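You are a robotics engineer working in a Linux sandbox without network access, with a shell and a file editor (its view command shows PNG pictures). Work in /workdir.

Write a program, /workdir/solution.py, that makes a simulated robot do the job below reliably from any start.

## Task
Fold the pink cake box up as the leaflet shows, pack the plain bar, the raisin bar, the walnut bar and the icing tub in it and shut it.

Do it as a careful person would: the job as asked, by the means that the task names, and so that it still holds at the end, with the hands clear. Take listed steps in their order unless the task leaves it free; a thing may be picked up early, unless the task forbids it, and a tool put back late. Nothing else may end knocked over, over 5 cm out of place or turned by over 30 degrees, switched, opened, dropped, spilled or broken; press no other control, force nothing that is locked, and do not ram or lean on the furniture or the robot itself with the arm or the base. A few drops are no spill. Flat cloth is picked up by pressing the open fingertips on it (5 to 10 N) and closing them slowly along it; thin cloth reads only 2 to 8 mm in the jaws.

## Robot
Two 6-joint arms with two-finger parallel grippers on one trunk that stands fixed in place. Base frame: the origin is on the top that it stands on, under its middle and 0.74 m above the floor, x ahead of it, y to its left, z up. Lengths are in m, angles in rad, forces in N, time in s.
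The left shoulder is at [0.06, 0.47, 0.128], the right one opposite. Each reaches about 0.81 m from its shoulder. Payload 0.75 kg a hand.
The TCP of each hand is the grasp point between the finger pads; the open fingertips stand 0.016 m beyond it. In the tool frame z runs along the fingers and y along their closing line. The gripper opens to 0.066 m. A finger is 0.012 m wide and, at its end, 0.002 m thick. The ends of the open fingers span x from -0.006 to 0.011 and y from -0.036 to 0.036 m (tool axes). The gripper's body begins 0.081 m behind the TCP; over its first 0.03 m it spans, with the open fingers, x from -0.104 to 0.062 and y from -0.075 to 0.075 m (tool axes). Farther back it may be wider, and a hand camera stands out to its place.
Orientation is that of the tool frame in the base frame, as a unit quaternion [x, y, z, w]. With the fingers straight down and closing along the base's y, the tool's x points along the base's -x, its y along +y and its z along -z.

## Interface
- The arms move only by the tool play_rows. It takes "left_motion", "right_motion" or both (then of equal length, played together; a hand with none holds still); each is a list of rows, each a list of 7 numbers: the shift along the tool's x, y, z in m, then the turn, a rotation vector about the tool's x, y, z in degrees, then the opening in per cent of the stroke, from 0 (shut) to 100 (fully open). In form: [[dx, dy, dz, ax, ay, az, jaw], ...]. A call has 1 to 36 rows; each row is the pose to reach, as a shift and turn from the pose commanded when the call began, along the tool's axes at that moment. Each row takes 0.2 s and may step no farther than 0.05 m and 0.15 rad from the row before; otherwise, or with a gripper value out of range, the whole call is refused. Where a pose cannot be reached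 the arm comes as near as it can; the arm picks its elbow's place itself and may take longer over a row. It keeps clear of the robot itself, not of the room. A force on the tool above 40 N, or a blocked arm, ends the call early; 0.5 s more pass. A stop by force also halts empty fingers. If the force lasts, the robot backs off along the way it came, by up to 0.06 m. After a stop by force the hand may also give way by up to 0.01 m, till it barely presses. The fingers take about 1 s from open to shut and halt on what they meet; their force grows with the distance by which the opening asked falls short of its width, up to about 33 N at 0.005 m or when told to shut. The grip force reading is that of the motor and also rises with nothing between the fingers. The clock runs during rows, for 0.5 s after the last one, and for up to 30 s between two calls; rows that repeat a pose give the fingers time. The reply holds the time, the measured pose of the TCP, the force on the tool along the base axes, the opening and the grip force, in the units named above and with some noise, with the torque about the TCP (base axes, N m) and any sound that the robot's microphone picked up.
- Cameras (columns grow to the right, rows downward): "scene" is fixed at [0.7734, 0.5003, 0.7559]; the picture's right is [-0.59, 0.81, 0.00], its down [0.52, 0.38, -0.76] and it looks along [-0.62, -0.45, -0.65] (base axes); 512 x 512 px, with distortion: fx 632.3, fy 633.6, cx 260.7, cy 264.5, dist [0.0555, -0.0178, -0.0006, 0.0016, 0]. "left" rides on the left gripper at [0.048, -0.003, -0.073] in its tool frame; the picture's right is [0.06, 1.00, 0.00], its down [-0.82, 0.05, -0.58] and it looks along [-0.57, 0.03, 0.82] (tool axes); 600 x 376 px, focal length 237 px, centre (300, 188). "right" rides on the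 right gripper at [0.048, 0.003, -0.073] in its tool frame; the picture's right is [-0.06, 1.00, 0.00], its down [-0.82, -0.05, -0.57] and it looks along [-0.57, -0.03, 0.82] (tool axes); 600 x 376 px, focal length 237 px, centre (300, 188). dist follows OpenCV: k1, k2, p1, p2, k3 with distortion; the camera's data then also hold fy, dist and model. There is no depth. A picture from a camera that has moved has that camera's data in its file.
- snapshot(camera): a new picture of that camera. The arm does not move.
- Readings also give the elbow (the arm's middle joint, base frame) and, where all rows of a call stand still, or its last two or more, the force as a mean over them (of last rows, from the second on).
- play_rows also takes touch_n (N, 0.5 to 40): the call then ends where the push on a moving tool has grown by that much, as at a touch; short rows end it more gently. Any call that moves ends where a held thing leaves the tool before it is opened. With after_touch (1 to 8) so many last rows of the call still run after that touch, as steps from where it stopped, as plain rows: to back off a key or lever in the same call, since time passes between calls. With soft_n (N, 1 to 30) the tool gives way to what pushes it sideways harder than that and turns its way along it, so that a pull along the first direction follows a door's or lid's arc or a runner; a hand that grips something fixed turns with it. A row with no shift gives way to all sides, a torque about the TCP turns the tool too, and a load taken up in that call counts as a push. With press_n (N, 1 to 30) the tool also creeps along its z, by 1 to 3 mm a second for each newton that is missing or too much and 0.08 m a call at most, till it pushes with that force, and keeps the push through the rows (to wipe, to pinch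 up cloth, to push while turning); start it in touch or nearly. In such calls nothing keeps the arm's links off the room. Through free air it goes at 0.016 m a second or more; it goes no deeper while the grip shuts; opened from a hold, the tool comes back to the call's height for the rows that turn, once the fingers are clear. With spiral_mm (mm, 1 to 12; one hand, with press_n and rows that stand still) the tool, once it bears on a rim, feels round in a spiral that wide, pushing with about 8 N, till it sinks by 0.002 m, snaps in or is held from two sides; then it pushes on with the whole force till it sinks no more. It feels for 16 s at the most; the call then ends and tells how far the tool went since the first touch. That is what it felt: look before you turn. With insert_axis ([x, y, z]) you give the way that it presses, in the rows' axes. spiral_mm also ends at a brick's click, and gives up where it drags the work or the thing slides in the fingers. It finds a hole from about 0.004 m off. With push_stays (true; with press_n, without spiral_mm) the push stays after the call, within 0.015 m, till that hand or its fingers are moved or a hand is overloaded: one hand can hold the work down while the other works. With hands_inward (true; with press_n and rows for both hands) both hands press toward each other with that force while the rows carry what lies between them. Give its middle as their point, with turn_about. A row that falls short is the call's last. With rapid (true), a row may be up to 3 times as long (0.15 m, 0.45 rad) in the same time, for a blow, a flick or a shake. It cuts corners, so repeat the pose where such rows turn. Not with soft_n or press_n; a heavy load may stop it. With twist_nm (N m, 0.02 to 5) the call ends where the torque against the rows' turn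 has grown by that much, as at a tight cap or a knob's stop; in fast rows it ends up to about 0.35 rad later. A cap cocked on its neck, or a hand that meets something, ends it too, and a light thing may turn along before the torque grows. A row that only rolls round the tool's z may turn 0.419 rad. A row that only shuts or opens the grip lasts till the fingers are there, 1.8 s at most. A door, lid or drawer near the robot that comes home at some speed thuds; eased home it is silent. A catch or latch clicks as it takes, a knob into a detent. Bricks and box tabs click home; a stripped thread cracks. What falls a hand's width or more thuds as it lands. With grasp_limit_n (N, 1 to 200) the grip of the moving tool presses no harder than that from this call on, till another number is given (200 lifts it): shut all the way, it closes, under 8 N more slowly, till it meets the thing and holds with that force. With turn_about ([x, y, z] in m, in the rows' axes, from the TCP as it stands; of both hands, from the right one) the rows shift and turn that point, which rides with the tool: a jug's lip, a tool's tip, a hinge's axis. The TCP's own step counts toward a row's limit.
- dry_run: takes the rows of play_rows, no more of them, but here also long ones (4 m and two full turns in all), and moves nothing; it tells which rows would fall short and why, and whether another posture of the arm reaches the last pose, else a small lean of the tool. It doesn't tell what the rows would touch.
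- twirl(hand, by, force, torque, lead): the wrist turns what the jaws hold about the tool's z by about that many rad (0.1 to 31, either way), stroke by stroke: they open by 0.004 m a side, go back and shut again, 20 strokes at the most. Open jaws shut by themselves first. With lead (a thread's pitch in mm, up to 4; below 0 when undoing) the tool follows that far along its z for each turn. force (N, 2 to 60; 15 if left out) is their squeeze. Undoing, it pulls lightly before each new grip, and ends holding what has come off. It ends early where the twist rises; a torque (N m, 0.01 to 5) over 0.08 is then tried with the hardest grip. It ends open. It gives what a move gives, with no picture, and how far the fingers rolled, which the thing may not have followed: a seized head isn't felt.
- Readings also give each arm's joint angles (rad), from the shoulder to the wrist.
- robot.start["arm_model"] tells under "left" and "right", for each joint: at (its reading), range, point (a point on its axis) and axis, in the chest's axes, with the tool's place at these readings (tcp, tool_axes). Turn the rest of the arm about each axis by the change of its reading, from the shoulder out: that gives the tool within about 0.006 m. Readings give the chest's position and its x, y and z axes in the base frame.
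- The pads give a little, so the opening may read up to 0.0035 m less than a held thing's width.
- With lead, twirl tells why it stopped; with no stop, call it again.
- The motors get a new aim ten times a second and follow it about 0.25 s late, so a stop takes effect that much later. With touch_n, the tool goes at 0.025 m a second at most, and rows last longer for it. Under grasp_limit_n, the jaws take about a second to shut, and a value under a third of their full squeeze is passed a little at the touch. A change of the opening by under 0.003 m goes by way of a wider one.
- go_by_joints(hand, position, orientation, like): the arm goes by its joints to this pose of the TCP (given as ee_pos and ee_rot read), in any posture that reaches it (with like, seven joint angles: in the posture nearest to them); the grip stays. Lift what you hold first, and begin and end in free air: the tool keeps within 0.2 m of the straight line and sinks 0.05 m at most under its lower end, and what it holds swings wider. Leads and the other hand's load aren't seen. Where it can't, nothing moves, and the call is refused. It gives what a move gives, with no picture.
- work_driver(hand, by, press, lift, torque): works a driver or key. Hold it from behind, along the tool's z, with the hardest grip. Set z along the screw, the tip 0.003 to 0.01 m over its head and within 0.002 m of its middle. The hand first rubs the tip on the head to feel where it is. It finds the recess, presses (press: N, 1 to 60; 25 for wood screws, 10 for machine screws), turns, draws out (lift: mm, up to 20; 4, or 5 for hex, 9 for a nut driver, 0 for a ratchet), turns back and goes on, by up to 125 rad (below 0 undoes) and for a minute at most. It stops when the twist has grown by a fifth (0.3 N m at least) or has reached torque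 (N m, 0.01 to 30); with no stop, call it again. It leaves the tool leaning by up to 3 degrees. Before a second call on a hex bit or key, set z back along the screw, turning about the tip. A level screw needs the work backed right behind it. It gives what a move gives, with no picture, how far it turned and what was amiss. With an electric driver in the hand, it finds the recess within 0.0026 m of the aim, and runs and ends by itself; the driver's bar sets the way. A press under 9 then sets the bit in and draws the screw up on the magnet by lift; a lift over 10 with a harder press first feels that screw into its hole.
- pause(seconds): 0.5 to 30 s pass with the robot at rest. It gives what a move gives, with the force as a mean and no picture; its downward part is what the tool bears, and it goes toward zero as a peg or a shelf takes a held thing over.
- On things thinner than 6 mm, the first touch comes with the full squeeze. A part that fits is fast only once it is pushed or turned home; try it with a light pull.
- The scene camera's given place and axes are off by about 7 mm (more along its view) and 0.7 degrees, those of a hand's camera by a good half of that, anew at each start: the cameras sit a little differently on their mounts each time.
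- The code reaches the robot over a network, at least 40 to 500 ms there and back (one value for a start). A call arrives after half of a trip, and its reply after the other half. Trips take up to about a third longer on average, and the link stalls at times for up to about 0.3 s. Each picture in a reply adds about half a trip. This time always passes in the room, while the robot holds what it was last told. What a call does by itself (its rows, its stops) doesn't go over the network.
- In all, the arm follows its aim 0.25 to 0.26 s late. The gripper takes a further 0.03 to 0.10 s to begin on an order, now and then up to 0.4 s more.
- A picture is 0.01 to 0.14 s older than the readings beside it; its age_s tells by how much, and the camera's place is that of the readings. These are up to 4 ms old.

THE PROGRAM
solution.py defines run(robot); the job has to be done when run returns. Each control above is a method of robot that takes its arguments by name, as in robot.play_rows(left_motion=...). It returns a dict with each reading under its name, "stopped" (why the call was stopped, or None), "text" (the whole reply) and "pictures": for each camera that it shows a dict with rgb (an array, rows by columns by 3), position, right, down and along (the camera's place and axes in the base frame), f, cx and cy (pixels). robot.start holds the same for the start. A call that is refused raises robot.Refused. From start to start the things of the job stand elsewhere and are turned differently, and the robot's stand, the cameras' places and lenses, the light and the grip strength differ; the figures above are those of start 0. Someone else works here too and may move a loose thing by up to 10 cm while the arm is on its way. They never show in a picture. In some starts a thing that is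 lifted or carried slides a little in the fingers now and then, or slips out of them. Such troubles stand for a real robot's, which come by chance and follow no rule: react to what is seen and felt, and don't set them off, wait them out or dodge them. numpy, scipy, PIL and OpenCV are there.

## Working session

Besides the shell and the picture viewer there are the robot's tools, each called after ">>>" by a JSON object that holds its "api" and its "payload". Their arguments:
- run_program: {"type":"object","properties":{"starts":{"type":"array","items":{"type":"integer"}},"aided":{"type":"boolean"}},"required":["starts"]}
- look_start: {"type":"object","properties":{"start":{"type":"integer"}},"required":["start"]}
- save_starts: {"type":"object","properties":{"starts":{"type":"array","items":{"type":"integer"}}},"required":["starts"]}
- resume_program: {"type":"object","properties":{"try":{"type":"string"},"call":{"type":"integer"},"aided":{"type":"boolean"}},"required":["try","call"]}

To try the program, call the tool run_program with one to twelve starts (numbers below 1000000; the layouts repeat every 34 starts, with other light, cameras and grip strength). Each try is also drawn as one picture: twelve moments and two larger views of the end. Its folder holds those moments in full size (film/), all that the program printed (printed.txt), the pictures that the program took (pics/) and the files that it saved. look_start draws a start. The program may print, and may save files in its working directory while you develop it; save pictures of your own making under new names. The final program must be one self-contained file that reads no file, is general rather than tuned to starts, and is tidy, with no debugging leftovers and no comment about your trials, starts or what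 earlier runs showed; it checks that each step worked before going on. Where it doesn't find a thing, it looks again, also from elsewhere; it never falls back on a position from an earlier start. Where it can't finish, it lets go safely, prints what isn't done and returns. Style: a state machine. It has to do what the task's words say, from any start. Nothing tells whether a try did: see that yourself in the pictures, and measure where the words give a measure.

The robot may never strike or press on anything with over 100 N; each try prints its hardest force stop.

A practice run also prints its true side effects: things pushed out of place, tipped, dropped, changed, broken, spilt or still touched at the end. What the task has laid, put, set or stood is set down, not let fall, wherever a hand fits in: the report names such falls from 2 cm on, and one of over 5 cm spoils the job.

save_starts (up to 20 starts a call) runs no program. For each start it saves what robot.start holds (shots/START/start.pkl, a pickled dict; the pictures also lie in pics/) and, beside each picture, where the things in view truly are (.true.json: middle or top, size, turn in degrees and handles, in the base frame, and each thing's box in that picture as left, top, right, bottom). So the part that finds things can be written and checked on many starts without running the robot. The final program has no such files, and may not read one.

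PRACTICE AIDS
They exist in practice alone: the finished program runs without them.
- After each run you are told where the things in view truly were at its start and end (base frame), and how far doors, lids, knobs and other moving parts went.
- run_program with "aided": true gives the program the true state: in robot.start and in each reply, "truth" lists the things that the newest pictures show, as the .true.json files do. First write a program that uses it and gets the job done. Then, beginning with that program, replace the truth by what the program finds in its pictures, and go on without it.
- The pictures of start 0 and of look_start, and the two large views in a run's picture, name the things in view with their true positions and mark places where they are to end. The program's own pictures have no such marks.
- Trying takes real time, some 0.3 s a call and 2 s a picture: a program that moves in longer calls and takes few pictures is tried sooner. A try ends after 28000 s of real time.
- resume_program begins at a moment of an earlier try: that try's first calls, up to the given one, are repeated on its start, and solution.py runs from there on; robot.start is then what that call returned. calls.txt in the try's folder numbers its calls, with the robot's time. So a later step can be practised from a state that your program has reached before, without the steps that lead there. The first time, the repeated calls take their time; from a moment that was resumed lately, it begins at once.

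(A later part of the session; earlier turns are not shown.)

```bash
cd /workdir; ls; wc -l src/*
```

```text
__pycache__
cal
dev
geo.py
pics
rect.py
runs
shots
solution.py
src
start0
v
  129 src/p0_math.py
  102 src/p1_blank.py
  248 src/p2_rig.py
  411 src/p3_vision.py
  146 src/p4_moves.py
  117 src/p5_sight.py
  404 src/p6_steps.py
  177 src/p7_machine.py
 1734 total
```

```bash
cd /workdir; cat src/p2_rig.py src/p7_machine.py
```

```text
# ---------------------------------------------------------------- moving the arms

JOINT_FRICTION = vec(1.7, 12, 8, 2.7, 4, 2.7) / 1000
JOINT_STIFFNESS = vec(70, 170, 185, 100, 130, 9) * 1000
ROWS_PER_CALL = 36


def camera_mount(side):
    """Place and axes of a hand's camera in the frame of the fingertips."""
    along = unit(vec(-0.574, 0.034 * side, 0.818))
    right = vec(0.06 * side, 0.998, 0)
    right = unit(right - along * (right @ along))
    return vec(47.7, -2.7 * side, -73.2 - FINGERTIP), np.column_stack([right, np.cross(along, right), along])


def sag(side, q):
    """How far each joint's command lies beyond the joint when it only bears the arm."""
    axes, places, _, hand = chain(side, q)

    def rise(joint, arm):
        return np.cross(axes[joint], arm)[2]

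    return vec(0, 44e-6 * rise(1, places[3] - places[1]), 23e-6 * rise(2, places[3] - places[2]),
               rise(3, 0.010 * hand[:, 2] - 0.0023 * hand[:, 0]), rise(4, 0.004 * hand[:, 2] - 0.001 * hand[:, 0]), 0)


def give(side, q, force):
    """How far each joint's command must lead for the fingertips to push with a force."""
    axes, places, tip, _ = chain(side, q)
    return np.cross(axes, tip - places) @ force / JOINT_STIFFNESS


def stride(side, start, end):
    """The way between two postures, in rows of the greatest length."""
    (tip, hand), (new_tip, new_hand) = forward(side, start), forward(side, end)
    return max(np.linalg.norm(new_tip - tip) / 44, np.linalg.norm(turn_of(new_hand @ hand.T)) / 0.14)


class Arm:
    """One arm: its readings, their errors, and what it is believed to have been told."""

    def __init__(self, side, reading):
        self.side, self.name = side, "left" if side == LEFT else "right"
        self.errors = np.zeros(15)  # joint offsets, shift of the base, shift and turn of the camera
        self.way = np.zeros(6)  # the way each joint last went, -1 to 1
        self.jaw = STROKE
        self.read(reading)
        self.resync()

    def read(self, reading):
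        self.q = np.delete(reading[self.name + "_joint angles"], 2)
        self.force = vec(*reading[self.name + "_force"])
        self.width = 1000 * reading[self.name + "_width"]

    def resync(self):
        """Take the arm as standing free where it is read."""
        self.aim = self.q.copy()
        self.told = self.q + sag(self.side, self.q) + JOINT_FRICTION * self.way

    def relocate(self, aim):
        """Take the command as lying elsewhere than was believed."""
        self.aim, self.told = aim, self.told + aim - self.aim

    def pose(self, q=None, errors=None):
        """True pose of the fingertips."""
        errors = self.errors if errors is None else errors
        tip, hand = forward(self.side, (self.q if q is None else q) + errors[:6])
        return tip + errors[6:9], hand

    def camera(self, q, errors=None):
        errors = self.errors if errors is None else errors
        (tip, hand), (place, axes) = self.pose(q, errors), camera_mount(self.side)
        return tip + hand @ (place + errors[9:12]), hand @ turn(errors[12:15]) @ axes

    def joints(self, tip, hand, near=None):
        near = self.aim if near is None else near
        return inverse(self.side, tip - self.errors[6:9], hand, near) - self.errors[:6]

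    def posture(self, tip, hand, wrist=1):
        """The joint angles for a pose with the wrist bent the usual way (1) or the other (-1)."""
        q = self.joints(tip, hand)
        return q if q[4] * wrist > 0 else self.joints(tip, hand, q * vec(1, 1, 1, 1, -1, 1) + vec(0, 0, 0, np.pi, 0, np.pi))

    def leaning(self, waypoint, force):
        """The waypoint to command so that the fingertips rest at this one while they push with a force."""
        tip, hand, jaw = waypoint
        q = self.joints(tip, hand)
        return (*self.pose(q + give(self.side, q, force)), jaw)

    def line(self, waypoints, step=20.0, swing=7.0, after=None):
        """Rows along straight lines through (tip, hand, jaw) waypoints; None keeps a part as it is."""
        q, jaw = after[-1] if after else (self.aim, self.jaw)
        (tip, hand), rows = self.pose(q), []
        for waypoint in waypoints:
            new_tip, new_hand, new_jaw = (*waypoint, None, None)[:3]
            shift = np.zeros(3) if new_tip is None else new_tip - tip
            twist = np.zeros(3) if new_hand is None else turn_of(new_hand @ hand.T)
            opening = 0.0 if new_jaw is None else new_jaw - jaw
            count = int(max(np.linalg.norm(shift) / step, np.degrees(np.linalg.norm(twist)) / swing,
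                            abs(opening) / 13) + 0.999) or 1
            for k in np.arange(1, count + 1) / count:
                q = self.joints(tip + shift * k, turn(twist * k) @ hand, q)
                rows.append((q, jaw + opening * (k if abs(opening) > 2.1 * JAW_STEP else 1)))
            tip, hand, jaw = tip + shift, turn(twist) @ hand, jaw + opening
        return rows

    def still(self, count):
        return [(self.aim, self.jaw)] * count

    def sweep(self, goal, jaw=None):
        """Rows straight through the joints to a posture."""
        postures = np.linspace(self.aim, goal, 13)
        count = int(15 * max(stride(self.side, a, b) for a, b in zip(postures, postures[1:]))) + 1
        return [(self.aim + (goal - self.aim) * (k + 1) / count, self.jaw if jaw is None else jaw)
                for k in range(count)]

    def command(self, rows):
        """The commands for rows, led by what sag and friction will take away and cut to the length of a step."""
        commands = []
        for q, jaw in rows:
            if (q < JOINT_RANGE[:, 0]).any() or (q > JOINT_RANGE[:, 1]).any():
                raise Setback(f"a pose is beyond the joints of the {self.name} arm")
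            self.way = np.clip(self.way + (q - self.aim) / (0.001 + 0.5 * JOINT_FRICTION), -1, 1)
            told = q + sag(self.side, q) + JOINT_FRICTION * self.way
            count = int(stride(self.side, self.told, told)) + 1
            commands += [(self.told + (told - self.told) * (k + 1) / count, jaw) for k in range(count)]
            self.aim, self.jaw, self.told = q, jaw, told
        return commands

    def encode(self, start, commands):
        """Commands as the robot takes them: shifts and turns from the command at the start."""
        tip, hand = forward(self.side, start)
        motion = []
        for told, jaw in commands:
            new_tip, new_hand = forward(self.side, told)
            shift = hand.T @ (new_tip - tip - (new_hand[:, 2] - hand[:, 2]) * FINGERTIP) / 1000
            motion.append([*map(float, shift), *map(float, np.degrees(turn_of(hand.T @ new_hand))),
                           float(np.clip(100 * jaw / STROKE, 0, 100))])
        return motion


class Rig:
    """Both arms and the cameras."""

    def __init__(self, robot):
        self.robot = robot
        self.arms = {side: Arm(side, robot.start) for side in SIDES}
        self.scene_pose = None
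        self.reply = robot.start
        self.clicks = 0
        self.holder = None  # the arm that pins the card, and its force
        self.laden = False

    def take(self, reply):
        self.reply = reply
        self.clicks += str(reply.get("heard")).count("click")
        for arm in self.arms.values():
            arm.read(reply)

    def play(self, rows, free=True, restarts=4, **options):
        """Play rows of one arm or both; free tells that the hands end touching nothing.

        Card that springs from between the fingers ends a call too, and so does a jolt of the hand that pins the card.
        The rest of the rows is then played on.
        """
        commands = {arm: [(arm.told, arm.jaw)] + arm.command(own) for arm, own in rows.items()}
        length = max(map(len, commands.values()))
        commands = {arm: own + own[-1:] * (length - len(own)) for arm, own in commands.items()}
        for last in range(0, length - 1, ROWS_PER_CALL):
            motions = {arm.name + "_motion": arm.encode(own[last][0], own[last + 1:last + 1 + ROWS_PER_CALL])
                       for arm, own in commands.items()}
            self.take(self.robot.play_rows(**motions, **options))
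            if self.reply["stopped"]:
                break
        stopped = self.reply["stopped"]
        if free or stopped:
            for arm in rows:
                arm.resync()
        if not stopped:
            return
        pinned = self.holder is not None and self.holder[0] not in rows
        harmless = ("left the tool" in stopped and not self.laden) or (pinned and self.holder[0].name + " hand" in stopped)
        if not (harmless and restarts):
            raise Stopped(stopped)
        if pinned:
            self.pin(*self.holder)
        row = last + int(re.search(r"\d+|$", stopped)[0] or 1)
        self.play({arm: own[min(row, len(own)) - 1:] for arm, own in rows.items()}, free, restarts - 1, **options)

    def move(self, arm, *waypoints, step=20.0, swing=7.0, free=True, **options):
        self.play({arm: arm.line(waypoints, step, swing)}, free, **options)

    def settle(self, arm, tip, hand, tolerance=1.5):
        """Take out what a move through free air has left undone."""
        for _ in range(3):
            now_tip, now_hand = arm.pose()
            if np.linalg.norm(now_tip - tip) < tolerance and np.linalg.norm(turn_of(hand @ now_hand.T)) < 0.02:
                break
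            self.move(arm, (tip, hand), (None,))
        if np.linalg.norm(arm.pose()[0] - tip) > 7:
            raise Setback(f"the {arm.name} hand does not get to its place")

    def reach(self, arm, *waypoints, **options):
        self.move(arm, *waypoints, **options)
        self.settle(arm, *waypoints[-1][:2])

    def swing(self, arm, goal, jaw=None):
        """Go to a posture straight through the joints."""
        if goal[4] * arm.q[4] < 0:
            tip, hand = forward(arm.side, goal)
            self.take(self.robot.go_by_joints(
                hand=arm.name, position=list(map(float, (tip - hand[:, 2] * FINGERTIP) / 1000)),
                orientation=list(map(float, Rotation.from_matrix(hand).as_quat())),
                like=list(map(float, np.insert(goal, 2, 0.0)))))
            arm.resync()
        self.play({arm: arm.sweep(goal, jaw)})

    def press(self, rows, force):
        """Play rows while pressing down on what lies just below the fingertips."""
        down = unit(sum(forward(arm.side, arm.told)[1].T @ -UP for arm in rows))
        self.play(rows, False, press_n=force, insert_axis=list(map(float, down)))
        for arm in rows:
            (tip, hand), sunk = arm.pose(arm.aim), arm.pose(arm.q + give(arm.side, arm.q, -force * UP))[0]
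            arm.relocate(arm.joints(vec(tip[0], tip[1], sunk[2]), hand))

    def pin(self, arm, force):
        """Press straight down on what lies just below the fingertips, and keep pressing."""
        tip, hand = forward(arm.side, arm.told)
        way = unit(forward(arm.side, arm.told + give(arm.side, arm.told, -UP))[0] - tip)
        self.play({arm: arm.still(12)}, False, press_n=float(force * -way[2]), push_stays=True,
                  insert_axis=list(map(float, hand.T @ way)))
        arm.relocate(arm.q + give(arm.side, arm.q, -force * UP))

    def pause(self, seconds):
        self.take(self.robot.pause(seconds=seconds))

    def look(self, arm=None):
        """A new picture of a hand's camera, or of the scene camera."""
        name = arm.name if arm else "scene"
        view = View(self.robot.snapshot(camera=name)["pictures"][name])
        if arm:
            view.ride(arm)
        elif self.scene_pose:
            view.place, view.axes = self.scene_pose
        view.mind_pole()
        return view



# ---------------------------------------------------------------- the state machine

LIFTING_PLACE = vec(-52, -100, 25)  # x from the table's edge, y, yaw: the lid is clear of the robot's pole
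REGRIPPING_PLACE = vec(-40, -84, 40)
WORKING_PLACE = vec(-30, -95, 0)
PACKING_PLACE = vec(235, -2, 0)  # x from the robot
SIDE_NAMES = {LEFT: "left", RIGHT: "right"}


class Job(Steps):
    """Each state looks at what was last seen, and either makes one more attempt or names the next state."""

    def __init__(self, robot):
        super().__init__(robot)
        self.troubles = (Setback, robot.Refused)
        self.attempts = Counter()
        self.clicks = Counter()
        self.state = "survey"
        self.states = {"survey": self.state_survey, "back wall": self.state_back_wall,
                       "front wall": self.state_front_wall, "ears": self.state_ears,
                       "side walls": self.state_side_walls, "wings": self.state_wings,
                       "packing": self.state_packing, "shutting": self.state_shutting}

    def run(self):
        try:
            while self.state != "done":
                self.state = self.states[self.state]() or self.state
            print("The box is folded, packed and shut.")
        except Failed as failure:
            self.get_clear()
            names = list(self.states)
            print(f"Giving up: {failure}. Not done: {', '.join(names[names.index(self.state):])}.")

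    def get_clear(self):
        for _ in range(3):
            with suppress(*self.troubles):
                self.retreat()
                return

    def tried(self, task, step, *arguments, limit=4):
        """Make one attempt at a task and tell whether it ran through; if not, the hands are drawn clear."""
        if self.attempts[task] >= limit:
            raise Failed(f"could not {task}")
        self.attempts[task] += 1
        try:
            step(*arguments)
            return True
        except self.troubles as trouble:
            print(f"Trying to {task}: {trouble}")
            self.get_clear()
            return False

    def attempt(self, task, step, *arguments, limit=4):
        """Make one attempt at a task, then look at what came of it."""
        before, self.bends = self.box.bent({}), {}
        self.tried(task, step, *arguments, limit=limit)
        expected = self.box.bent(self.bends)
        while not self.tried("look at the box", self.observe, before, expected):
            pass
        del self.attempts["look at the box"]
        self.note(task, None)

    def short(self, hinge, angle, task):
        """Whether a crease is short of an angle; each repeated attempt lets a little more pass."""
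        return self.box.angles[hinge] < angle - 2 * max(self.attempts[task] - 1, 0)

    def astray(self, goal, slack):
        """Whether the box lies off a place by more than a slack at the ends of its side flaps."""
        x, y, yaw = np.abs(self.box.place - goal)
        return x + 205 * sin(yaw) > slack or y > 12

    def line_up(self, place, slack):
        """Bring the box to a place at the table's edge; tells whether it was there already."""
        goal, task = place + vec(self.edge, 0, 0), f"line the box up for the {self.state}"
        if not self.astray(goal, slack + 1.5 * self.attempts[task]):
            return True
        finished = [side for side in SIDES if self.box.rolled(side)]
        self.attempt(task, *((self.slide_tray, finished[0]) if finished else (self.drag,)), goal, limit=8)
        return False

    def at_packing_place(self):
        if not self.astray(PACKING_PLACE, 24):
            return True
        self.attempt("slide the tray to the things", self.slide_tray, LEFT, PACKING_PLACE, limit=8)
        return False

    def state_survey(self):
        if self.tried("find the blank", self.find) and self.tried("survey the blank", self.survey, limit=3):
            return "back wall"
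        return None

    def state_back_wall(self):
        task = "fold the back wall"
        if not self.short("back", 80, task):
            return "front wall"
        if self.line_up(LIFTING_PLACE, 12) if self.box.angles["back"] < 20 else self.line_up(REGRIPPING_PLACE, 20):
            self.attempt(task, self.back_wall, 28 if self.attempts[task] else 16, limit=6)
        return None

    def state_front_wall(self):
        task = "fold the front wall"
        if not self.short("front", 86, task):
            return "ears"
        if self.line_up(WORKING_PLACE, 8):
            self.attempt(task, self.front_wall, 153 if self.box.angles["front"] > 65 else 147, limit=5)
        return None

    def state_ears(self):
        for side in SIDES:
            task = f"fold the {SIDE_NAMES[side]} ears"
            walls = [wall for wall in ("front", "back") if self.short((wall + " ear", side), 74, task)]
            if walls:
                if self.line_up(WORKING_PLACE, 25):
                    self.attempt(task, self.ears, side, walls, 154 + 2 * min(self.attempts[task], 3), limit=5)
                return None
        return "side walls"

    def state_side_walls(self):
        """A rolled wall holds only once both of its tabs have been heard to click."""
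        for side in SIDES:
            name, clicks = SIDE_NAMES[side], self.rig.clicks
            if self.box.rolled(side):
                if self.clicks[side] >= 2 or self.attempts[f"latch the {name} wall"] >= 3:
                    continue
                self.attempt(f"latch the {name} wall", self.latch, side)
            else:
                self.clicks[side] = 0
                leaning = [wall for wall in ("front", "back") if self.short(wall, 80, "stand the walls up")]
                if leaning and not self.box.rolled(-side) and self.attempts["stand the walls up"] < 3:
                    self.attempt("stand the walls up", self.ears, -side, leaning, 130)
                elif self.box.angles["outer", side] > 25 or self.line_up(WORKING_PLACE, 9):
                    self.attempt(f"roll the {name} wall", self.side_wall, side, limit=6)
            self.clicks[side] += self.rig.clicks - clicks
            return None
        return "wings"

    def state_wings(self):
        if not all(map(self.box.rolled, SIDES)):
            return "side walls"
        for side in SIDES:
            task = f"fold the {SIDE_NAMES[side]} wing"
            if self.short(("wing", side), 86, task):
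                if self.at_packing_place():
                    self.attempt(task, self.wing, side, 4 * (self.box.angles["wing", side] > 70), limit=5)
                return None
        return "packing"

    def state_packing(self):
        if not all(map(self.box.rolled, SIDES)):
            return "side walls"
        for name in SLOTS:
            if name not in self.packed:
                task = f"pack the {name}"
                if self.at_packing_place():
                    self.attempt(task, self.pack, name, self.attempts[task], limit=6)
                    thing = self.in_box(name)
                    if thing:
                        self.packed[name] = thing
                return None
        return "shutting"

    def state_shutting(self):
        """The lid stays down only while the tuck is caught behind the front wall."""
        angles, task = self.box.angles, "crease the tuck"
        if angles["back"] + angles["lid"] > 176:
            return "done"
        if angles["tuck"] > 30 and angles["lid"] > 5:
            self.attempt("shut the lid", self.shut, limit=5)
        elif angles["lid"] > -20 or self.at_packing_place():
            self.attempt(task, self.crease, 14 * min(self.attempts[task], 2), limit=5)
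        return None


def run(robot):
    Job(robot).run()
```

```bash
cd /workdir; cat src/p6_steps.py
```

```text
# ---------------------------------------------------------------- the steps

SLOTS = {"plain bar": (-20, -41), "raisin bar": (-20, 41), "walnut bar": (16, -36), "icing tub": (22, 42)}
SIDE_ROLL = ((10, 0), (25, 0), (40, 10), (48, 17), (55, 25), (62, 35), (68, 45), (72, 55), (76, 65), (78, 75), (80, 85),
             (83, 97), (85, 105))  # outer wall, and top and inner wall together


class Steps(Looks):
    """Each step is one attempt; it notes in self.bends the angles that it means to leave the creases at."""

    def __init__(self, robot):
        super().__init__(robot)
        self.bends = {}
        self.packed = {}  # the things in the box, in its frame

    def drag(self, goal):
        """Slide the blank to a place with a fingertip on each side wall."""
        start, arms = self.box.place, list(self.arms.values())
        way = goal - start

        def free(side, x, y):
            ends = [Box(*end).at(x, y * side, 0) for end in (start, goal)]
            return all(end[0] < self.edge - 15 and np.hypot(*end[:2]) > 140
                       and np.hypot(end[0] - 60, end[1] - 470 * side) > 240 for end in ends)

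        flat = self.box.angles["back"] < 20
        options = [(x, y) for y in range(142, 20, -12) for x in ((-6, 45, -45) if flat else (10, -6))]
        spots = {side: next((xy for xy in options if free(side, *xy)), (-6, 20)) for side in SIDES}

        def spot(side, place):
            return Box(*place).at(spots[side][0], spots[side][1] * side, 8)

        def attitude(side, place):
            return Box(*place).axes @ (facing(side, 0, 68) if flat else facing(side, 30, 62))

        for side in SIDES:
            self.enter(side, (spot(side, start), attitude(side, start), 0), (0, 25, 100))
            self.rig.pin(self.arms[side], 10)
        lead = {arm: arm.pose(arm.aim)[0] - spot(arm.side, start) for arm in arms}
        shares = np.linspace(0, 1, int(np.hypot(*way[:2]) / 5 + abs(way[2]) / 2) + 3)[1:]
        places = [start + way * vec(min(k / 0.7, 1), min(k / 0.7, 1), max(k - 0.2, 0) / 0.8) for k in shares]
        self.rig.press({arm: arm.line([(spot(arm.side, place) + lead[arm], attitude(arm.side, place))
                                       for place in places], 50) for arm in arms}, 10)
        for _ in range(3):
            misses = {arm: (spot(arm.side, goal) - arm.pose()[0]) * (1, 1, 0) for arm in arms}
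            if max(map(np.linalg.norm, misses.values())) < 3:
                break
            self.rig.press({arm: arm.line([(arm.pose(arm.aim)[0] + misses[arm],), (None,)], 4) for arm in arms}, 10)
        self.box = Box(*goal, self.box.angles)
        for side in SIDES:
            self.release(side)

    def slide_tray(self, side, goal):
        """Slide the tray to a place by a finished side wall."""
        def grip(jaw):
            return self.station(side, (0, 93.5, 38), (0, 86, 90), jaw)

        self.enter(side, grip(44), (0, 0, 70))
        self.follow(side, [grip(0)] * 3)
        self.box = Box(*goal, self.box.angles)
        self.follow(side, [grip(0)], 8, 3)
        self.follow(side, [grip(30)] * 2)
        self.leave(side, (0, 0, 30), (0, 20, 110))

    def back_wall(self, seconds):
        """Tip the blank over the table's edge, slip a finger under the lid, raise it, grip it and overbend the wall."""
        def spatula(wall, lid, jaw):
            point = (ramp(wall, (10, 55), (-131, -145)), ramp(wall, (10, 55), (77, 71)), -jaw / 60)
            attitude = (ramp(wall, (15, 70), (8, -33)), ramp(wall, (15, 60), (30, 0)), ramp(wall, (5, 55), (-50, -90)))
            return self.station(RIGHT, point, attitude, jaw, "lid", {"back": wall, "lid": lid}, (0, 0, -1))

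        def under(x, y):
            return self.station(RIGHT, (x, y, 9.5), (10, 28.5, -52), STROKE, finger=(0, 0, -1))

        def fold(wall):
            force = vec(sin(wall), 0, cos(wall)) * ramp(wall, (80, 110, 150), (3.5, 5.5, 8))
            return self.pushing(RIGHT, spatula(wall, min(82 - wall, 0), 0), force)

        wall, lid = self.box.angles["back"], self.box.angles["lid"]
        self.bends = {"back": 83, "lid": -40} | {("back ear", side): -24 for side in SIDES}
        if wall < 20:
            tipping = self.station(LEFT, (99, -72, -13), (10, 54, 0))
            self.enter(LEFT, self.station(LEFT, (102, -72, 10), (10, 54, 0)), (0, 20, 70))
            self.follow(LEFT, [tipping], 2.5)
            self.bear(LEFT, tipping[0] + UP, -UP)
            self.note("seesaw")
            self.enter(RIGHT, under(-133, 135), (0, 0, 120), -1)
            self.follow(RIGHT, [under(-131, 78)], 10)
            self.note("under")
            self.leave(LEFT, (0, 0, 18), (0, 0, 60))
            self.hold(LEFT, 24, 5, (30, 52, 0))
            self.glance()
            self.note("held")
            self.follow(RIGHT, [spatula(angle, 0, 60) for angle in range(20, 71, 10)])
        else:
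            self.hold(LEFT, 24, 5, (30, 52, 0))
            tip, hand, _ = spatula(wall, lid, 0)
            aside = self.mirrored(RIGHT, (sin(wall + lid), 0, cos(wall + lid))) * np.clip(self.box.angles["wing", RIGHT] / 3, -8, 8)
            self.enter(RIGHT, (tip + aside, hand, STROKE), (-15, 76, 17), -1)
            self.follow(RIGHT, [spatula(wall, lid, 0)] * 3)
        self.follow(RIGHT, [spatula(75, 0, 4 * (wall < 20))] + [spatula(75, 0, 0)] * 4)
        self.note("gripped")
        if self.arms[RIGHT].width < 0.5:
            raise Setback("the lid is not between the fingers")
        with self.straining():
            self.follow(RIGHT, [fold(angle) for angle in np.linspace(80, 148, 8)])
            self.bear(RIGHT, spatula(159, -77, 0)[0], -UP)
            self.rig.pause(seconds)
        self.note("overbent", {"back": 157, "lid": -75})
        self.follow(RIGHT, [spatula(angle, 81 - angle, 0) for angle in (145, 130, 115, 100)]
                    + [self.station(RIGHT, (-145, 71, 0), (-33, 0, -90), 44, "lid", {"back": 94, "lid": -26})])
        self.leave(RIGHT, (-8, 35, 8), (-18, 80, 18), (0, 80, 130))
        self.release(LEFT)

    def front_wall(self, deepest):
        """Come up under the front wall where it hangs over the edge, and push it over."""
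        def push(angle):
            radius = ramp(angle, (10, 90), (52, 44))
            gap = ramp(angle, (90, 140), (5, 1.5))
            point = (61 + radius * cos(angle) + gap * sin(angle), 15, 1 + radius * sin(angle) - gap * cos(angle))
            return self.station(RIGHT, point, (45, ramp(angle, (90, 160), (40, 55)), 0))

        self.bends = {"front": 91} | {("front ear", side): -18 for side in SIDES}
        self.hold(LEFT, -18, 55, (15, 54, 0))
        self.enter(RIGHT, self.station(RIGHT, (135, 15, -18), (45, 40, 0)))
        self.follow(RIGHT, [self.station(RIGHT, (114, 15, -14), (45, 40, 0))] + [push(a) for a in range(15, 76, 15)])
        with self.straining():
            self.track(RIGHT, [push(angle) for angle in (90, 105, 120, 133, 143)], limit=16)
            self.bear(RIGHT, push(deepest)[0], (-sin(deepest), 0, cos(deepest)))
            self.rig.pause(15)
        self.note("overbent", {"front": 152})
        self.follow(RIGHT, [push(a) for a in range(140, 79, -15)])
        self.leave(RIGHT, (15, 10, 10), (30, 30, 80))
        self.release(LEFT)

    def ears(self, side, walls, deepest):
        """Sweep each ear round with one finger while the other keeps its wall upright."""
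        def meet(angle, gap=0.0):
            heading, overlap = 30 * (end < 0), ramp(angle, (-40, 0), (19, 11))
            x = 62.5 + gap - 56.5 * sin(angle) + overlap * (0.52 + heading / 50) + 35 * cos(min(self.box.angles[wall], 91))
            return self.station(side, (end * x, 93.5 + 56.5 * cos(angle) - overlap, 22), (heading, 33, 0))

        def sweep(angle, outside=None):
            heading, radius = ramp(angle, (0, 90), (30, 14)) * (end < 0), ramp(angle, (0, 90, 150), (44, 38, 32))
            x, y = 61 - radius * sin(angle) + 3 * max(cos(angle), 0), 93.5 + radius * cos(angle) + 3 * sin(angle)
            outside = outside or ramp(angle, (15, 75, 110 + heading, 140 + heading / 2), (55, 84, 84, 64))
            jaw = (outside - x) * cos(heading) + max(93.5 - y, 0) * sin(heading)
            return self.station(side, (end * x, y, 22), (heading, 33, 0), np.clip(jaw, 0, STROKE), finger=(-end, 0, 0))

        self.hold(-side, -8, 25, (20, 62, 0))
        for wall in walls:
            end, start = 1 if wall == "front" else -1, min(self.box.angles[wall + " ear", side] - 4, 0)
            self.enter(side, meet(start, 14), (14, 34, 48))
            self.bends[wall + " ear", side] = 87
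            self.follow(side, [meet(angle) for angle in np.linspace(start, 0, 4)]
                        + [sweep(angle) for angle in range(15, 121, 15)], 10)
            lead = self.track(side, [sweep(min(angle, deepest)) for angle in (130, 140, 148, deepest, deepest)])
            self.rig.pause(2)
            self.note("swept")
            self.track(side, [sweep(138, 59), sweep(130, 56), sweep(130, 55)], lead * 0.5)
            self.note("squared")
            self.follow(side, [sweep(120, 62), sweep(105, 66), sweep(90, 72)], 12)
            self.leave(side, (0, 30, 5), (10, 50, 75))
        self.release(-side)

    def side_wall(self, side):
        """Come up under the inner wall's overhanging corner, roll it over the ears and pinch it to the outer wall."""
        def roll(outer, fold):
            angles = {("outer", side): outer, ("top", side): fold / 2, ("inner", side): fold / 2}
            x, radius = ramp(outer, (15, 65), (49, 0)), ramp(fold, (0, 70, 105, 150), (45, 43, 40, 46))
            point = self.on_panel(side, ("inner", side), (x, 157.7 + radius, -3), angles)
            attitude = (ramp(outer, (15, 65), (15, 0)), ramp(outer + fold, (30, 180, 240), (40, 66, 87)), 90)
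            outside = ramp(fold, (85, 97, 120, 170), (116, 104, 101, 98))
            jaw = min((outside - point[1]) / sin(attitude[1]), 60) if fold >= 85 else ramp(fold, (20, 55), (0, 60))
            return self.station(side, point, attitude, max(jaw, 0) * (outer > 50), finger=(0, -1, 0))

        def prop(outer):
            point = (0, 96 + 40 * cos(outer) + 4 * sin(outer), 40 * sin(outer) - 4 * cos(outer))
            return self.station(side, point, (0, ramp(outer, (40, 88), (26, 50)), 90), STROKE, finger=(0, 1, 0))

        def astride(z, jaw):
            return self.station(side, (0, 93, z), (0, 87, 90), jaw)

        arm, outer, self.bends = self.arms[side], self.box.angles["outer", side], rolled_angles(side)
        self.hold(-side, -8, 25, (10, 63, 90))
        if outer < 25:
            self.enter(side, self.station(side, (51, 232, -20), (15, 40, 90)))
            self.follow(side, [self.station(side, (50, 205, -18), (15, 40, 90))] + [roll(*a) for a in SIDE_ROLL[:3]])
            path = SIDE_ROLL[3:]
        else:
            self.enter(side, prop(min(outer, 80) - 14), (0, 60, 35))
            self.track(side, [prop(angle) for angle in np.linspace(min(outer, 80), 88, 4)])
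            self.note("propped", {("outer", side): 85})
            path = SIDE_ROLL[-2:]
        lead = self.track(side, [roll(*stage) for stage in path])
        self.note("level", {("outer", side): 85, ("top", side): 52, ("inner", side): 52})
        for rise in (2, 3, 4):  # the fingers rise as they pinch, which lifts the tabs over the floor
            self.track(side, [roll(*stage) for stage in ((86, 115), (87, 130), (88, 145), (89, 160))], lead)
            with self.straining():
                self.follow(side, [astride(13, 14)] + [astride(13 + rise * k, 0) for k in range(5)])
            self.note("pinched", {("outer", side): 90, ("top", side): 75, ("inner", side): 105})
            if arm.width < 8.5:
                with self.straining():
                    self.rig.play({arm: arm.still(2)}, False, grasp_limit_n=12)
                    self.rig.pin(arm, 24)
                self.note("pulled down")
                self.rig.move(arm, (*arm.pose(), 30), (None,), grasp_limit_n=200)
                break
            self.follow(side, [roll(89, 160), roll(87, 135), roll(86, 115)])
            lead = (0, 0, 0)
        self.note("open")
        self.leave(side, (0, 0, 52), (0, 50, 110))
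        self.release(-side)

    def latch(self, side):
        """Press on a rolled wall's ridge, so that its tabs click into the floor."""
        self.enter(side, self.station(side, (-8, 90, 66), (0, 88, 0), 20), (0, 10, 60))
        self.rig.pin(self.arms[side], 26)
        self.note("pressed")
        self.release(side)

    def wing(self, side, more):
        """Grip a wing and twist it in, then sweep it on with one finger and pinch it toward the lid."""
        def twist(angle, jaw, back=0.0, lid=-15):
            point = (-200 - back * cos(15), 118 + back * sin(15), 0)
            leaning, upright = (self.station(side, point, (-75, 0, -90), jaw, ("wing", side),
                                             {"lid": tilt, ("wing", side): angle}) for tilt in (lid, -15))
            return leaning[0], *upright[1:]

        def sweep(angle, lid=-15, gap=0.0, up=0.0):
            x, radius = ramp(angle, (90, 159), (-190, -198)) - up, ramp(angle, (130, 159), (36, 40))
            off = ramp(angle, (90, 159), (5, 1)) + gap
            y, z = 88 + radius * cos(angle) + off * sin(angle), radius * sin(angle) - off * cos(angle)
            lean = 76 * sin(lid + 15)
            return self.fork(side, (x, y, z + lean), (x, min(y, 76) + gap, lean - 1.5 - gap), (0.83, -0.56, 0),
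                             "lid", {"lid": -15})

        now, self.bends = max(self.box.angles["wing", side], -42), {("wing", side): 92, "lid": -31}
        self.hold(-side, 18, 15, (0, 72, 90))
        if now < 20:
            self.enter(side, twist(now, 56 if now > -42 else STROKE, 0, self.box.angles["lid"]), (-20, 15, 55))
            self.follow(side, [twist(now, 0)] * 3)
            self.note("gripped", {"lid": -15})
            self.follow(side, [twist(angle, 0) for angle in range(14, 113, 14)], 9, 7)
            self.rig.pause(2)
            self.follow(side, [twist(90, 0), twist(70, 0), twist(62, 24)], 9, 7)
            self.note("let go", {("wing", side): 60})
            self.rig.move(self.arms[side], twist(62, 24, 42), sweep(50, -30, 22, 40), sweep(50, -30, 16))
        else:
            self.enter(side, sweep(50, -30, 16), (-20, 25, 55))
        self.follow(side, [sweep(50, -30, 6), sweep(55, -20)])
        self.track(side, [sweep(angle) for angle in (62, 76, 90, 105, 120, 135, 147, 156 + more)])
        self.note("pinched", {("wing", side): 156})
        self.rig.pause(6)
        self.follow(side, [sweep(135, -28), sweep(110, -38), sweep(85, -40, 12)], 12)
        self.leave(side, (-5, 30, 15), (-10, 70, 70))
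        self.release(-side)

    def pick(self, name, again):
        """Go down to a thing, looking at it anew on the way, and grip it; gives the hand's lean."""
        arm, width = self.arms[LEFT], 46 if name == TUB else 40

        def lean():
            return ramp(np.hypot(thing.place[0] - 60, thing.place[1] - 470), (120, 150), (12, 0))

        def over(height):
            return thing.place + height * UP, tool(thing.heading, 90 + lean())

        thing = self.seek(name)
        if name == TUB:
            thing = thing._replace(heading=(-90, -130, -70)[again % 3])
        for _ in range(5):
            self.rig.swing(arm, arm.posture(*over(75)), STROKE)
            thing, off = self.spot(name, thing)
            if off < 20:
                self.rig.reach(arm, (*over(30), width + (20, 12)[again % 2]))
                thing, off = self.spot(name, thing)
                if off < 6:
                    break
                self.rig.move(arm, (arm.pose()[0] + 45 * UP,))
        else:
            raise Setback(f"the {name} does not lie still")
        self.rig.reach(arm, over(4 if again < 2 else 1.5), step=6)  # it may have fallen from the board to the table
        self.rig.move(arm, (None, None, 0), grasp_limit_n=20)
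        self.note("gripped")
        if abs(arm.width - width + 1) > 5:
            raise Setback(f"the {name} is not between the fingers")
        return lean()

    def put_back(self, tip, hand):
        """Set what the left hand holds down where it was taken from."""
        arm = self.arms[LEFT]
        self.rig.move(arm, (arm.pose()[0] * (1, 1, 0) + 80 * UP,), (tip * (1, 1, 0) + 80 * UP, hand), (tip + 20 * UP,))
        self.rig.move(arm, (tip,), step=4)

    def pack(self, name, again):
        """Carry a thing into the box, onto its floor or onto what has strayed into its place.

        Those of the back row are then nudged up to the back wall.
        """
        arm, (x, y) = self.arms[LEFT], SLOTS[name]
        lean, width, taken_from = self.pick(name, again), arm.width, arm.pose()

        def at(x, z, tilt, jaw=0.0):
            hand = self.box.axes @ ry(np.radians(tilt)) @ tool(0 if name == TUB else -90, 90 + lean)
            return self.box.at(x, y, z), hand, jaw

        def in_the_way(other, thing):
            length, (dx, dy, _) = 0 if other == TUB else 18, np.abs(thing.place - (x, y, 0))
            return dx < 36 + length * abs(cos(thing.heading)) and dy < 50 + length * abs(sin(thing.heading))

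        base = 20 * any(in_the_way(*item) for item in self.packed.items())
        tilt = 0 if base or name == TUB else 8 if x < 0 else -4
        self.rig.laden = True
        try:
            low = 44 if self.box.own(taken_from[0])[1] > 140 else 80
            self.rig.move(arm, (taken_from[0] * (1, 1, 0) + low * UP,), step=10)
            self.rig.move(arm, (self.box.at(15, 165, low), at(0, 0, 0)[1]), (self.box.at(15, 155, 78),),
                          (self.box.at(15, 60, 78),), at(x, 72, tilt), at(x, 36 + base, tilt))
            self.rig.reach(arm, at(x, 14 + base, tilt), step=8)
        except Setback:
            if arm.width > width - 8:
                self.put_back(*taken_from)
            raise
        finally:
            self.rig.laden = False
        self.note("low")
        self.rig.move(arm, at(x, 6 + base + abs(tilt) / 3, tilt), step=4)
        self.rig.move(arm, (None, None, width + 8), (None,), grasp_limit_n=200)
        self.note("open")
        if tilt > 0:
            self.follow(LEFT, [at(x + 2, 20, 22, width + 8), at(-39, 22, 26, width + 4)], 5)
            self.rig.move(arm, at(-28, 36, 22, width), at(0, 90, 4, width), step=12)
        else:
            self.rig.move(arm, at(x, 35 + base, tilt, width + 8), at(x, 90, 0, width + 8), step=12)
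        self.rig.move(arm, (self.box.at(20, 150, 105), at(0, 0, 0)[1]), step=30)

    def back_up(self):
        """Stand the left fingertips against the back wall."""
        def behind(gap):
            return self.station(LEFT, (-66 - gap, 38, 26), (-52, 48, -165))

        self.enter(LEFT, behind(20), (-10, 110, 60))
        self.rig.reach(self.arms[LEFT], behind(0), step=5)

    def back_off(self):
        self.leave(LEFT, (-18, 10, 8), (-30, 120, 70))

    def crease(self, more):
        """Grip the tuck by its corner and roll it and the lid forward, which creases both."""
        def grip(lid, tuck, jaw=0.0):
            return self.station(RIGHT, (-272, 67, 0), (-15, 0, -90), jaw, "tuck", {"lid": lid, "tuck": tuck})

        start = vec(self.box.angles["lid"], self.box.angles["tuck"])
        upright, rolled = np.maximum(start, (14, 12)), (138 - self.box.angles["back"] - more, 84 + more)
        self.bends = {"lid": max(start[0] - 10, 17), "tuck": 46}
        self.enter(RIGHT, grip(*start, 62), (0, 50, 15), -1)
        self.follow(RIGHT, [grip(*start)] * 3)
        self.note("gripped")
        self.follow(RIGHT, [grip(*angles) for angles in np.linspace(start, upright, 5)], 12, 6)
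        self.note("half", {"lid": 14, "tuck": 12})
        self.back_up()
        self.follow(RIGHT, [grip(*angles) for angles in np.linspace(upright, rolled, 7)], 9, 6)
        self.note("rolled", {"lid": 52, "tuck": 84})
        self.rig.pause(3)
        self.follow(RIGHT, [grip(*angles) for angles in np.linspace(rolled, (27, 46), 4)[1:]] + [grip(27, 46, 40)], 12, 6)
        self.leave(RIGHT, (0, 35, 0), (0, 70, 60))
        self.back_off()

    def shut(self):
        """Straddle the tuck's crease, bend the tuck in behind the front wall and press the lid home."""
        def straddle(lid, tuck, push=0.0, off_lid=0.0, off_tuck=0.0, radius=35):
            self.box.place[:2] = self.box.at(self.box.own(self.arms[LEFT].pose()[0])[0] + 69, 0, 0)[:2]
            angles = {"lid": lid, "tuck": tuck}
            on_lid = self.on_panel(RIGHT, "lid", (-220, -32, -2 - off_lid), angles)
            span = self.on_panel(RIGHT, "tuck", (-238 - radius, -32, -2 - off_tuck), angles) - on_lid
            on_tuck = on_lid + unit(span) * JAW_STEP * round(np.linalg.norm(span) / JAW_STEP)
            way = np.cross((0, 1, 0), unit(span)) - vec(0, 0.6, 0)
            return *self.fork(RIGHT, on_tuck, on_lid, way), -push * sin(lid), 0, -push * cos(lid)

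        def go(lead, *stages):
            return self.track(RIGHT, (straddle(*stage) for stage in stages), lead)

        self.bends = {"lid": 92, "tuck": 88}
        self.back_up()
        lid, tuck = self.box.angles["lid"], self.box.angles["tuck"]
        low = np.clip(lid, 50, 57)
        self.enter(RIGHT, straddle(lid, tuck, 0, 10, 10)[:3], (-10, 30, 50))
        lead = go((0, 0, 0), *((angle, tuck, 0, 0, 4) for angle in (lid, (lid + low) / 2, low, low)))
        self.note("lowered", {"lid": 50})
        lead = go(lead, (low, tuck + 8, 1.5, 1), (low, 72, 2.7, 3), (low + 1, 88, 3.6, 3), (low + 2, 99, 4.3, 2))
        lead = go(lead, (58, 107, 4.7, 1), (62, 107, 4.7), (66, 107, 4.7))
        self.note("entering", {"lid": 66, "tuck": 111})
        lead = go(lead, (70, 106, 4.7, 0, 0, 32), (74, 104, 4, 0, 0, 27), (77, 101, 2, 0, 0, 20))
        self.note("in", {"lid": 77, "tuck": 100})
        lead = go(lead * 0.5, (80, 97, 0, 0, 14, 14), *((angle, 178 - angle, 0, 0, 20, 16) for angle in (85, 89, 92)))
        self.note("down")
        go(lead, (92, 88, 0, 0, 8, 18), (92, 88, 0, 0, 0, 18))
        self.note("squared")
        self.rig.pause(5)
        self.leave(RIGHT, (12, 0, 16), (15, 30, 100))
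        self.back_off()
```

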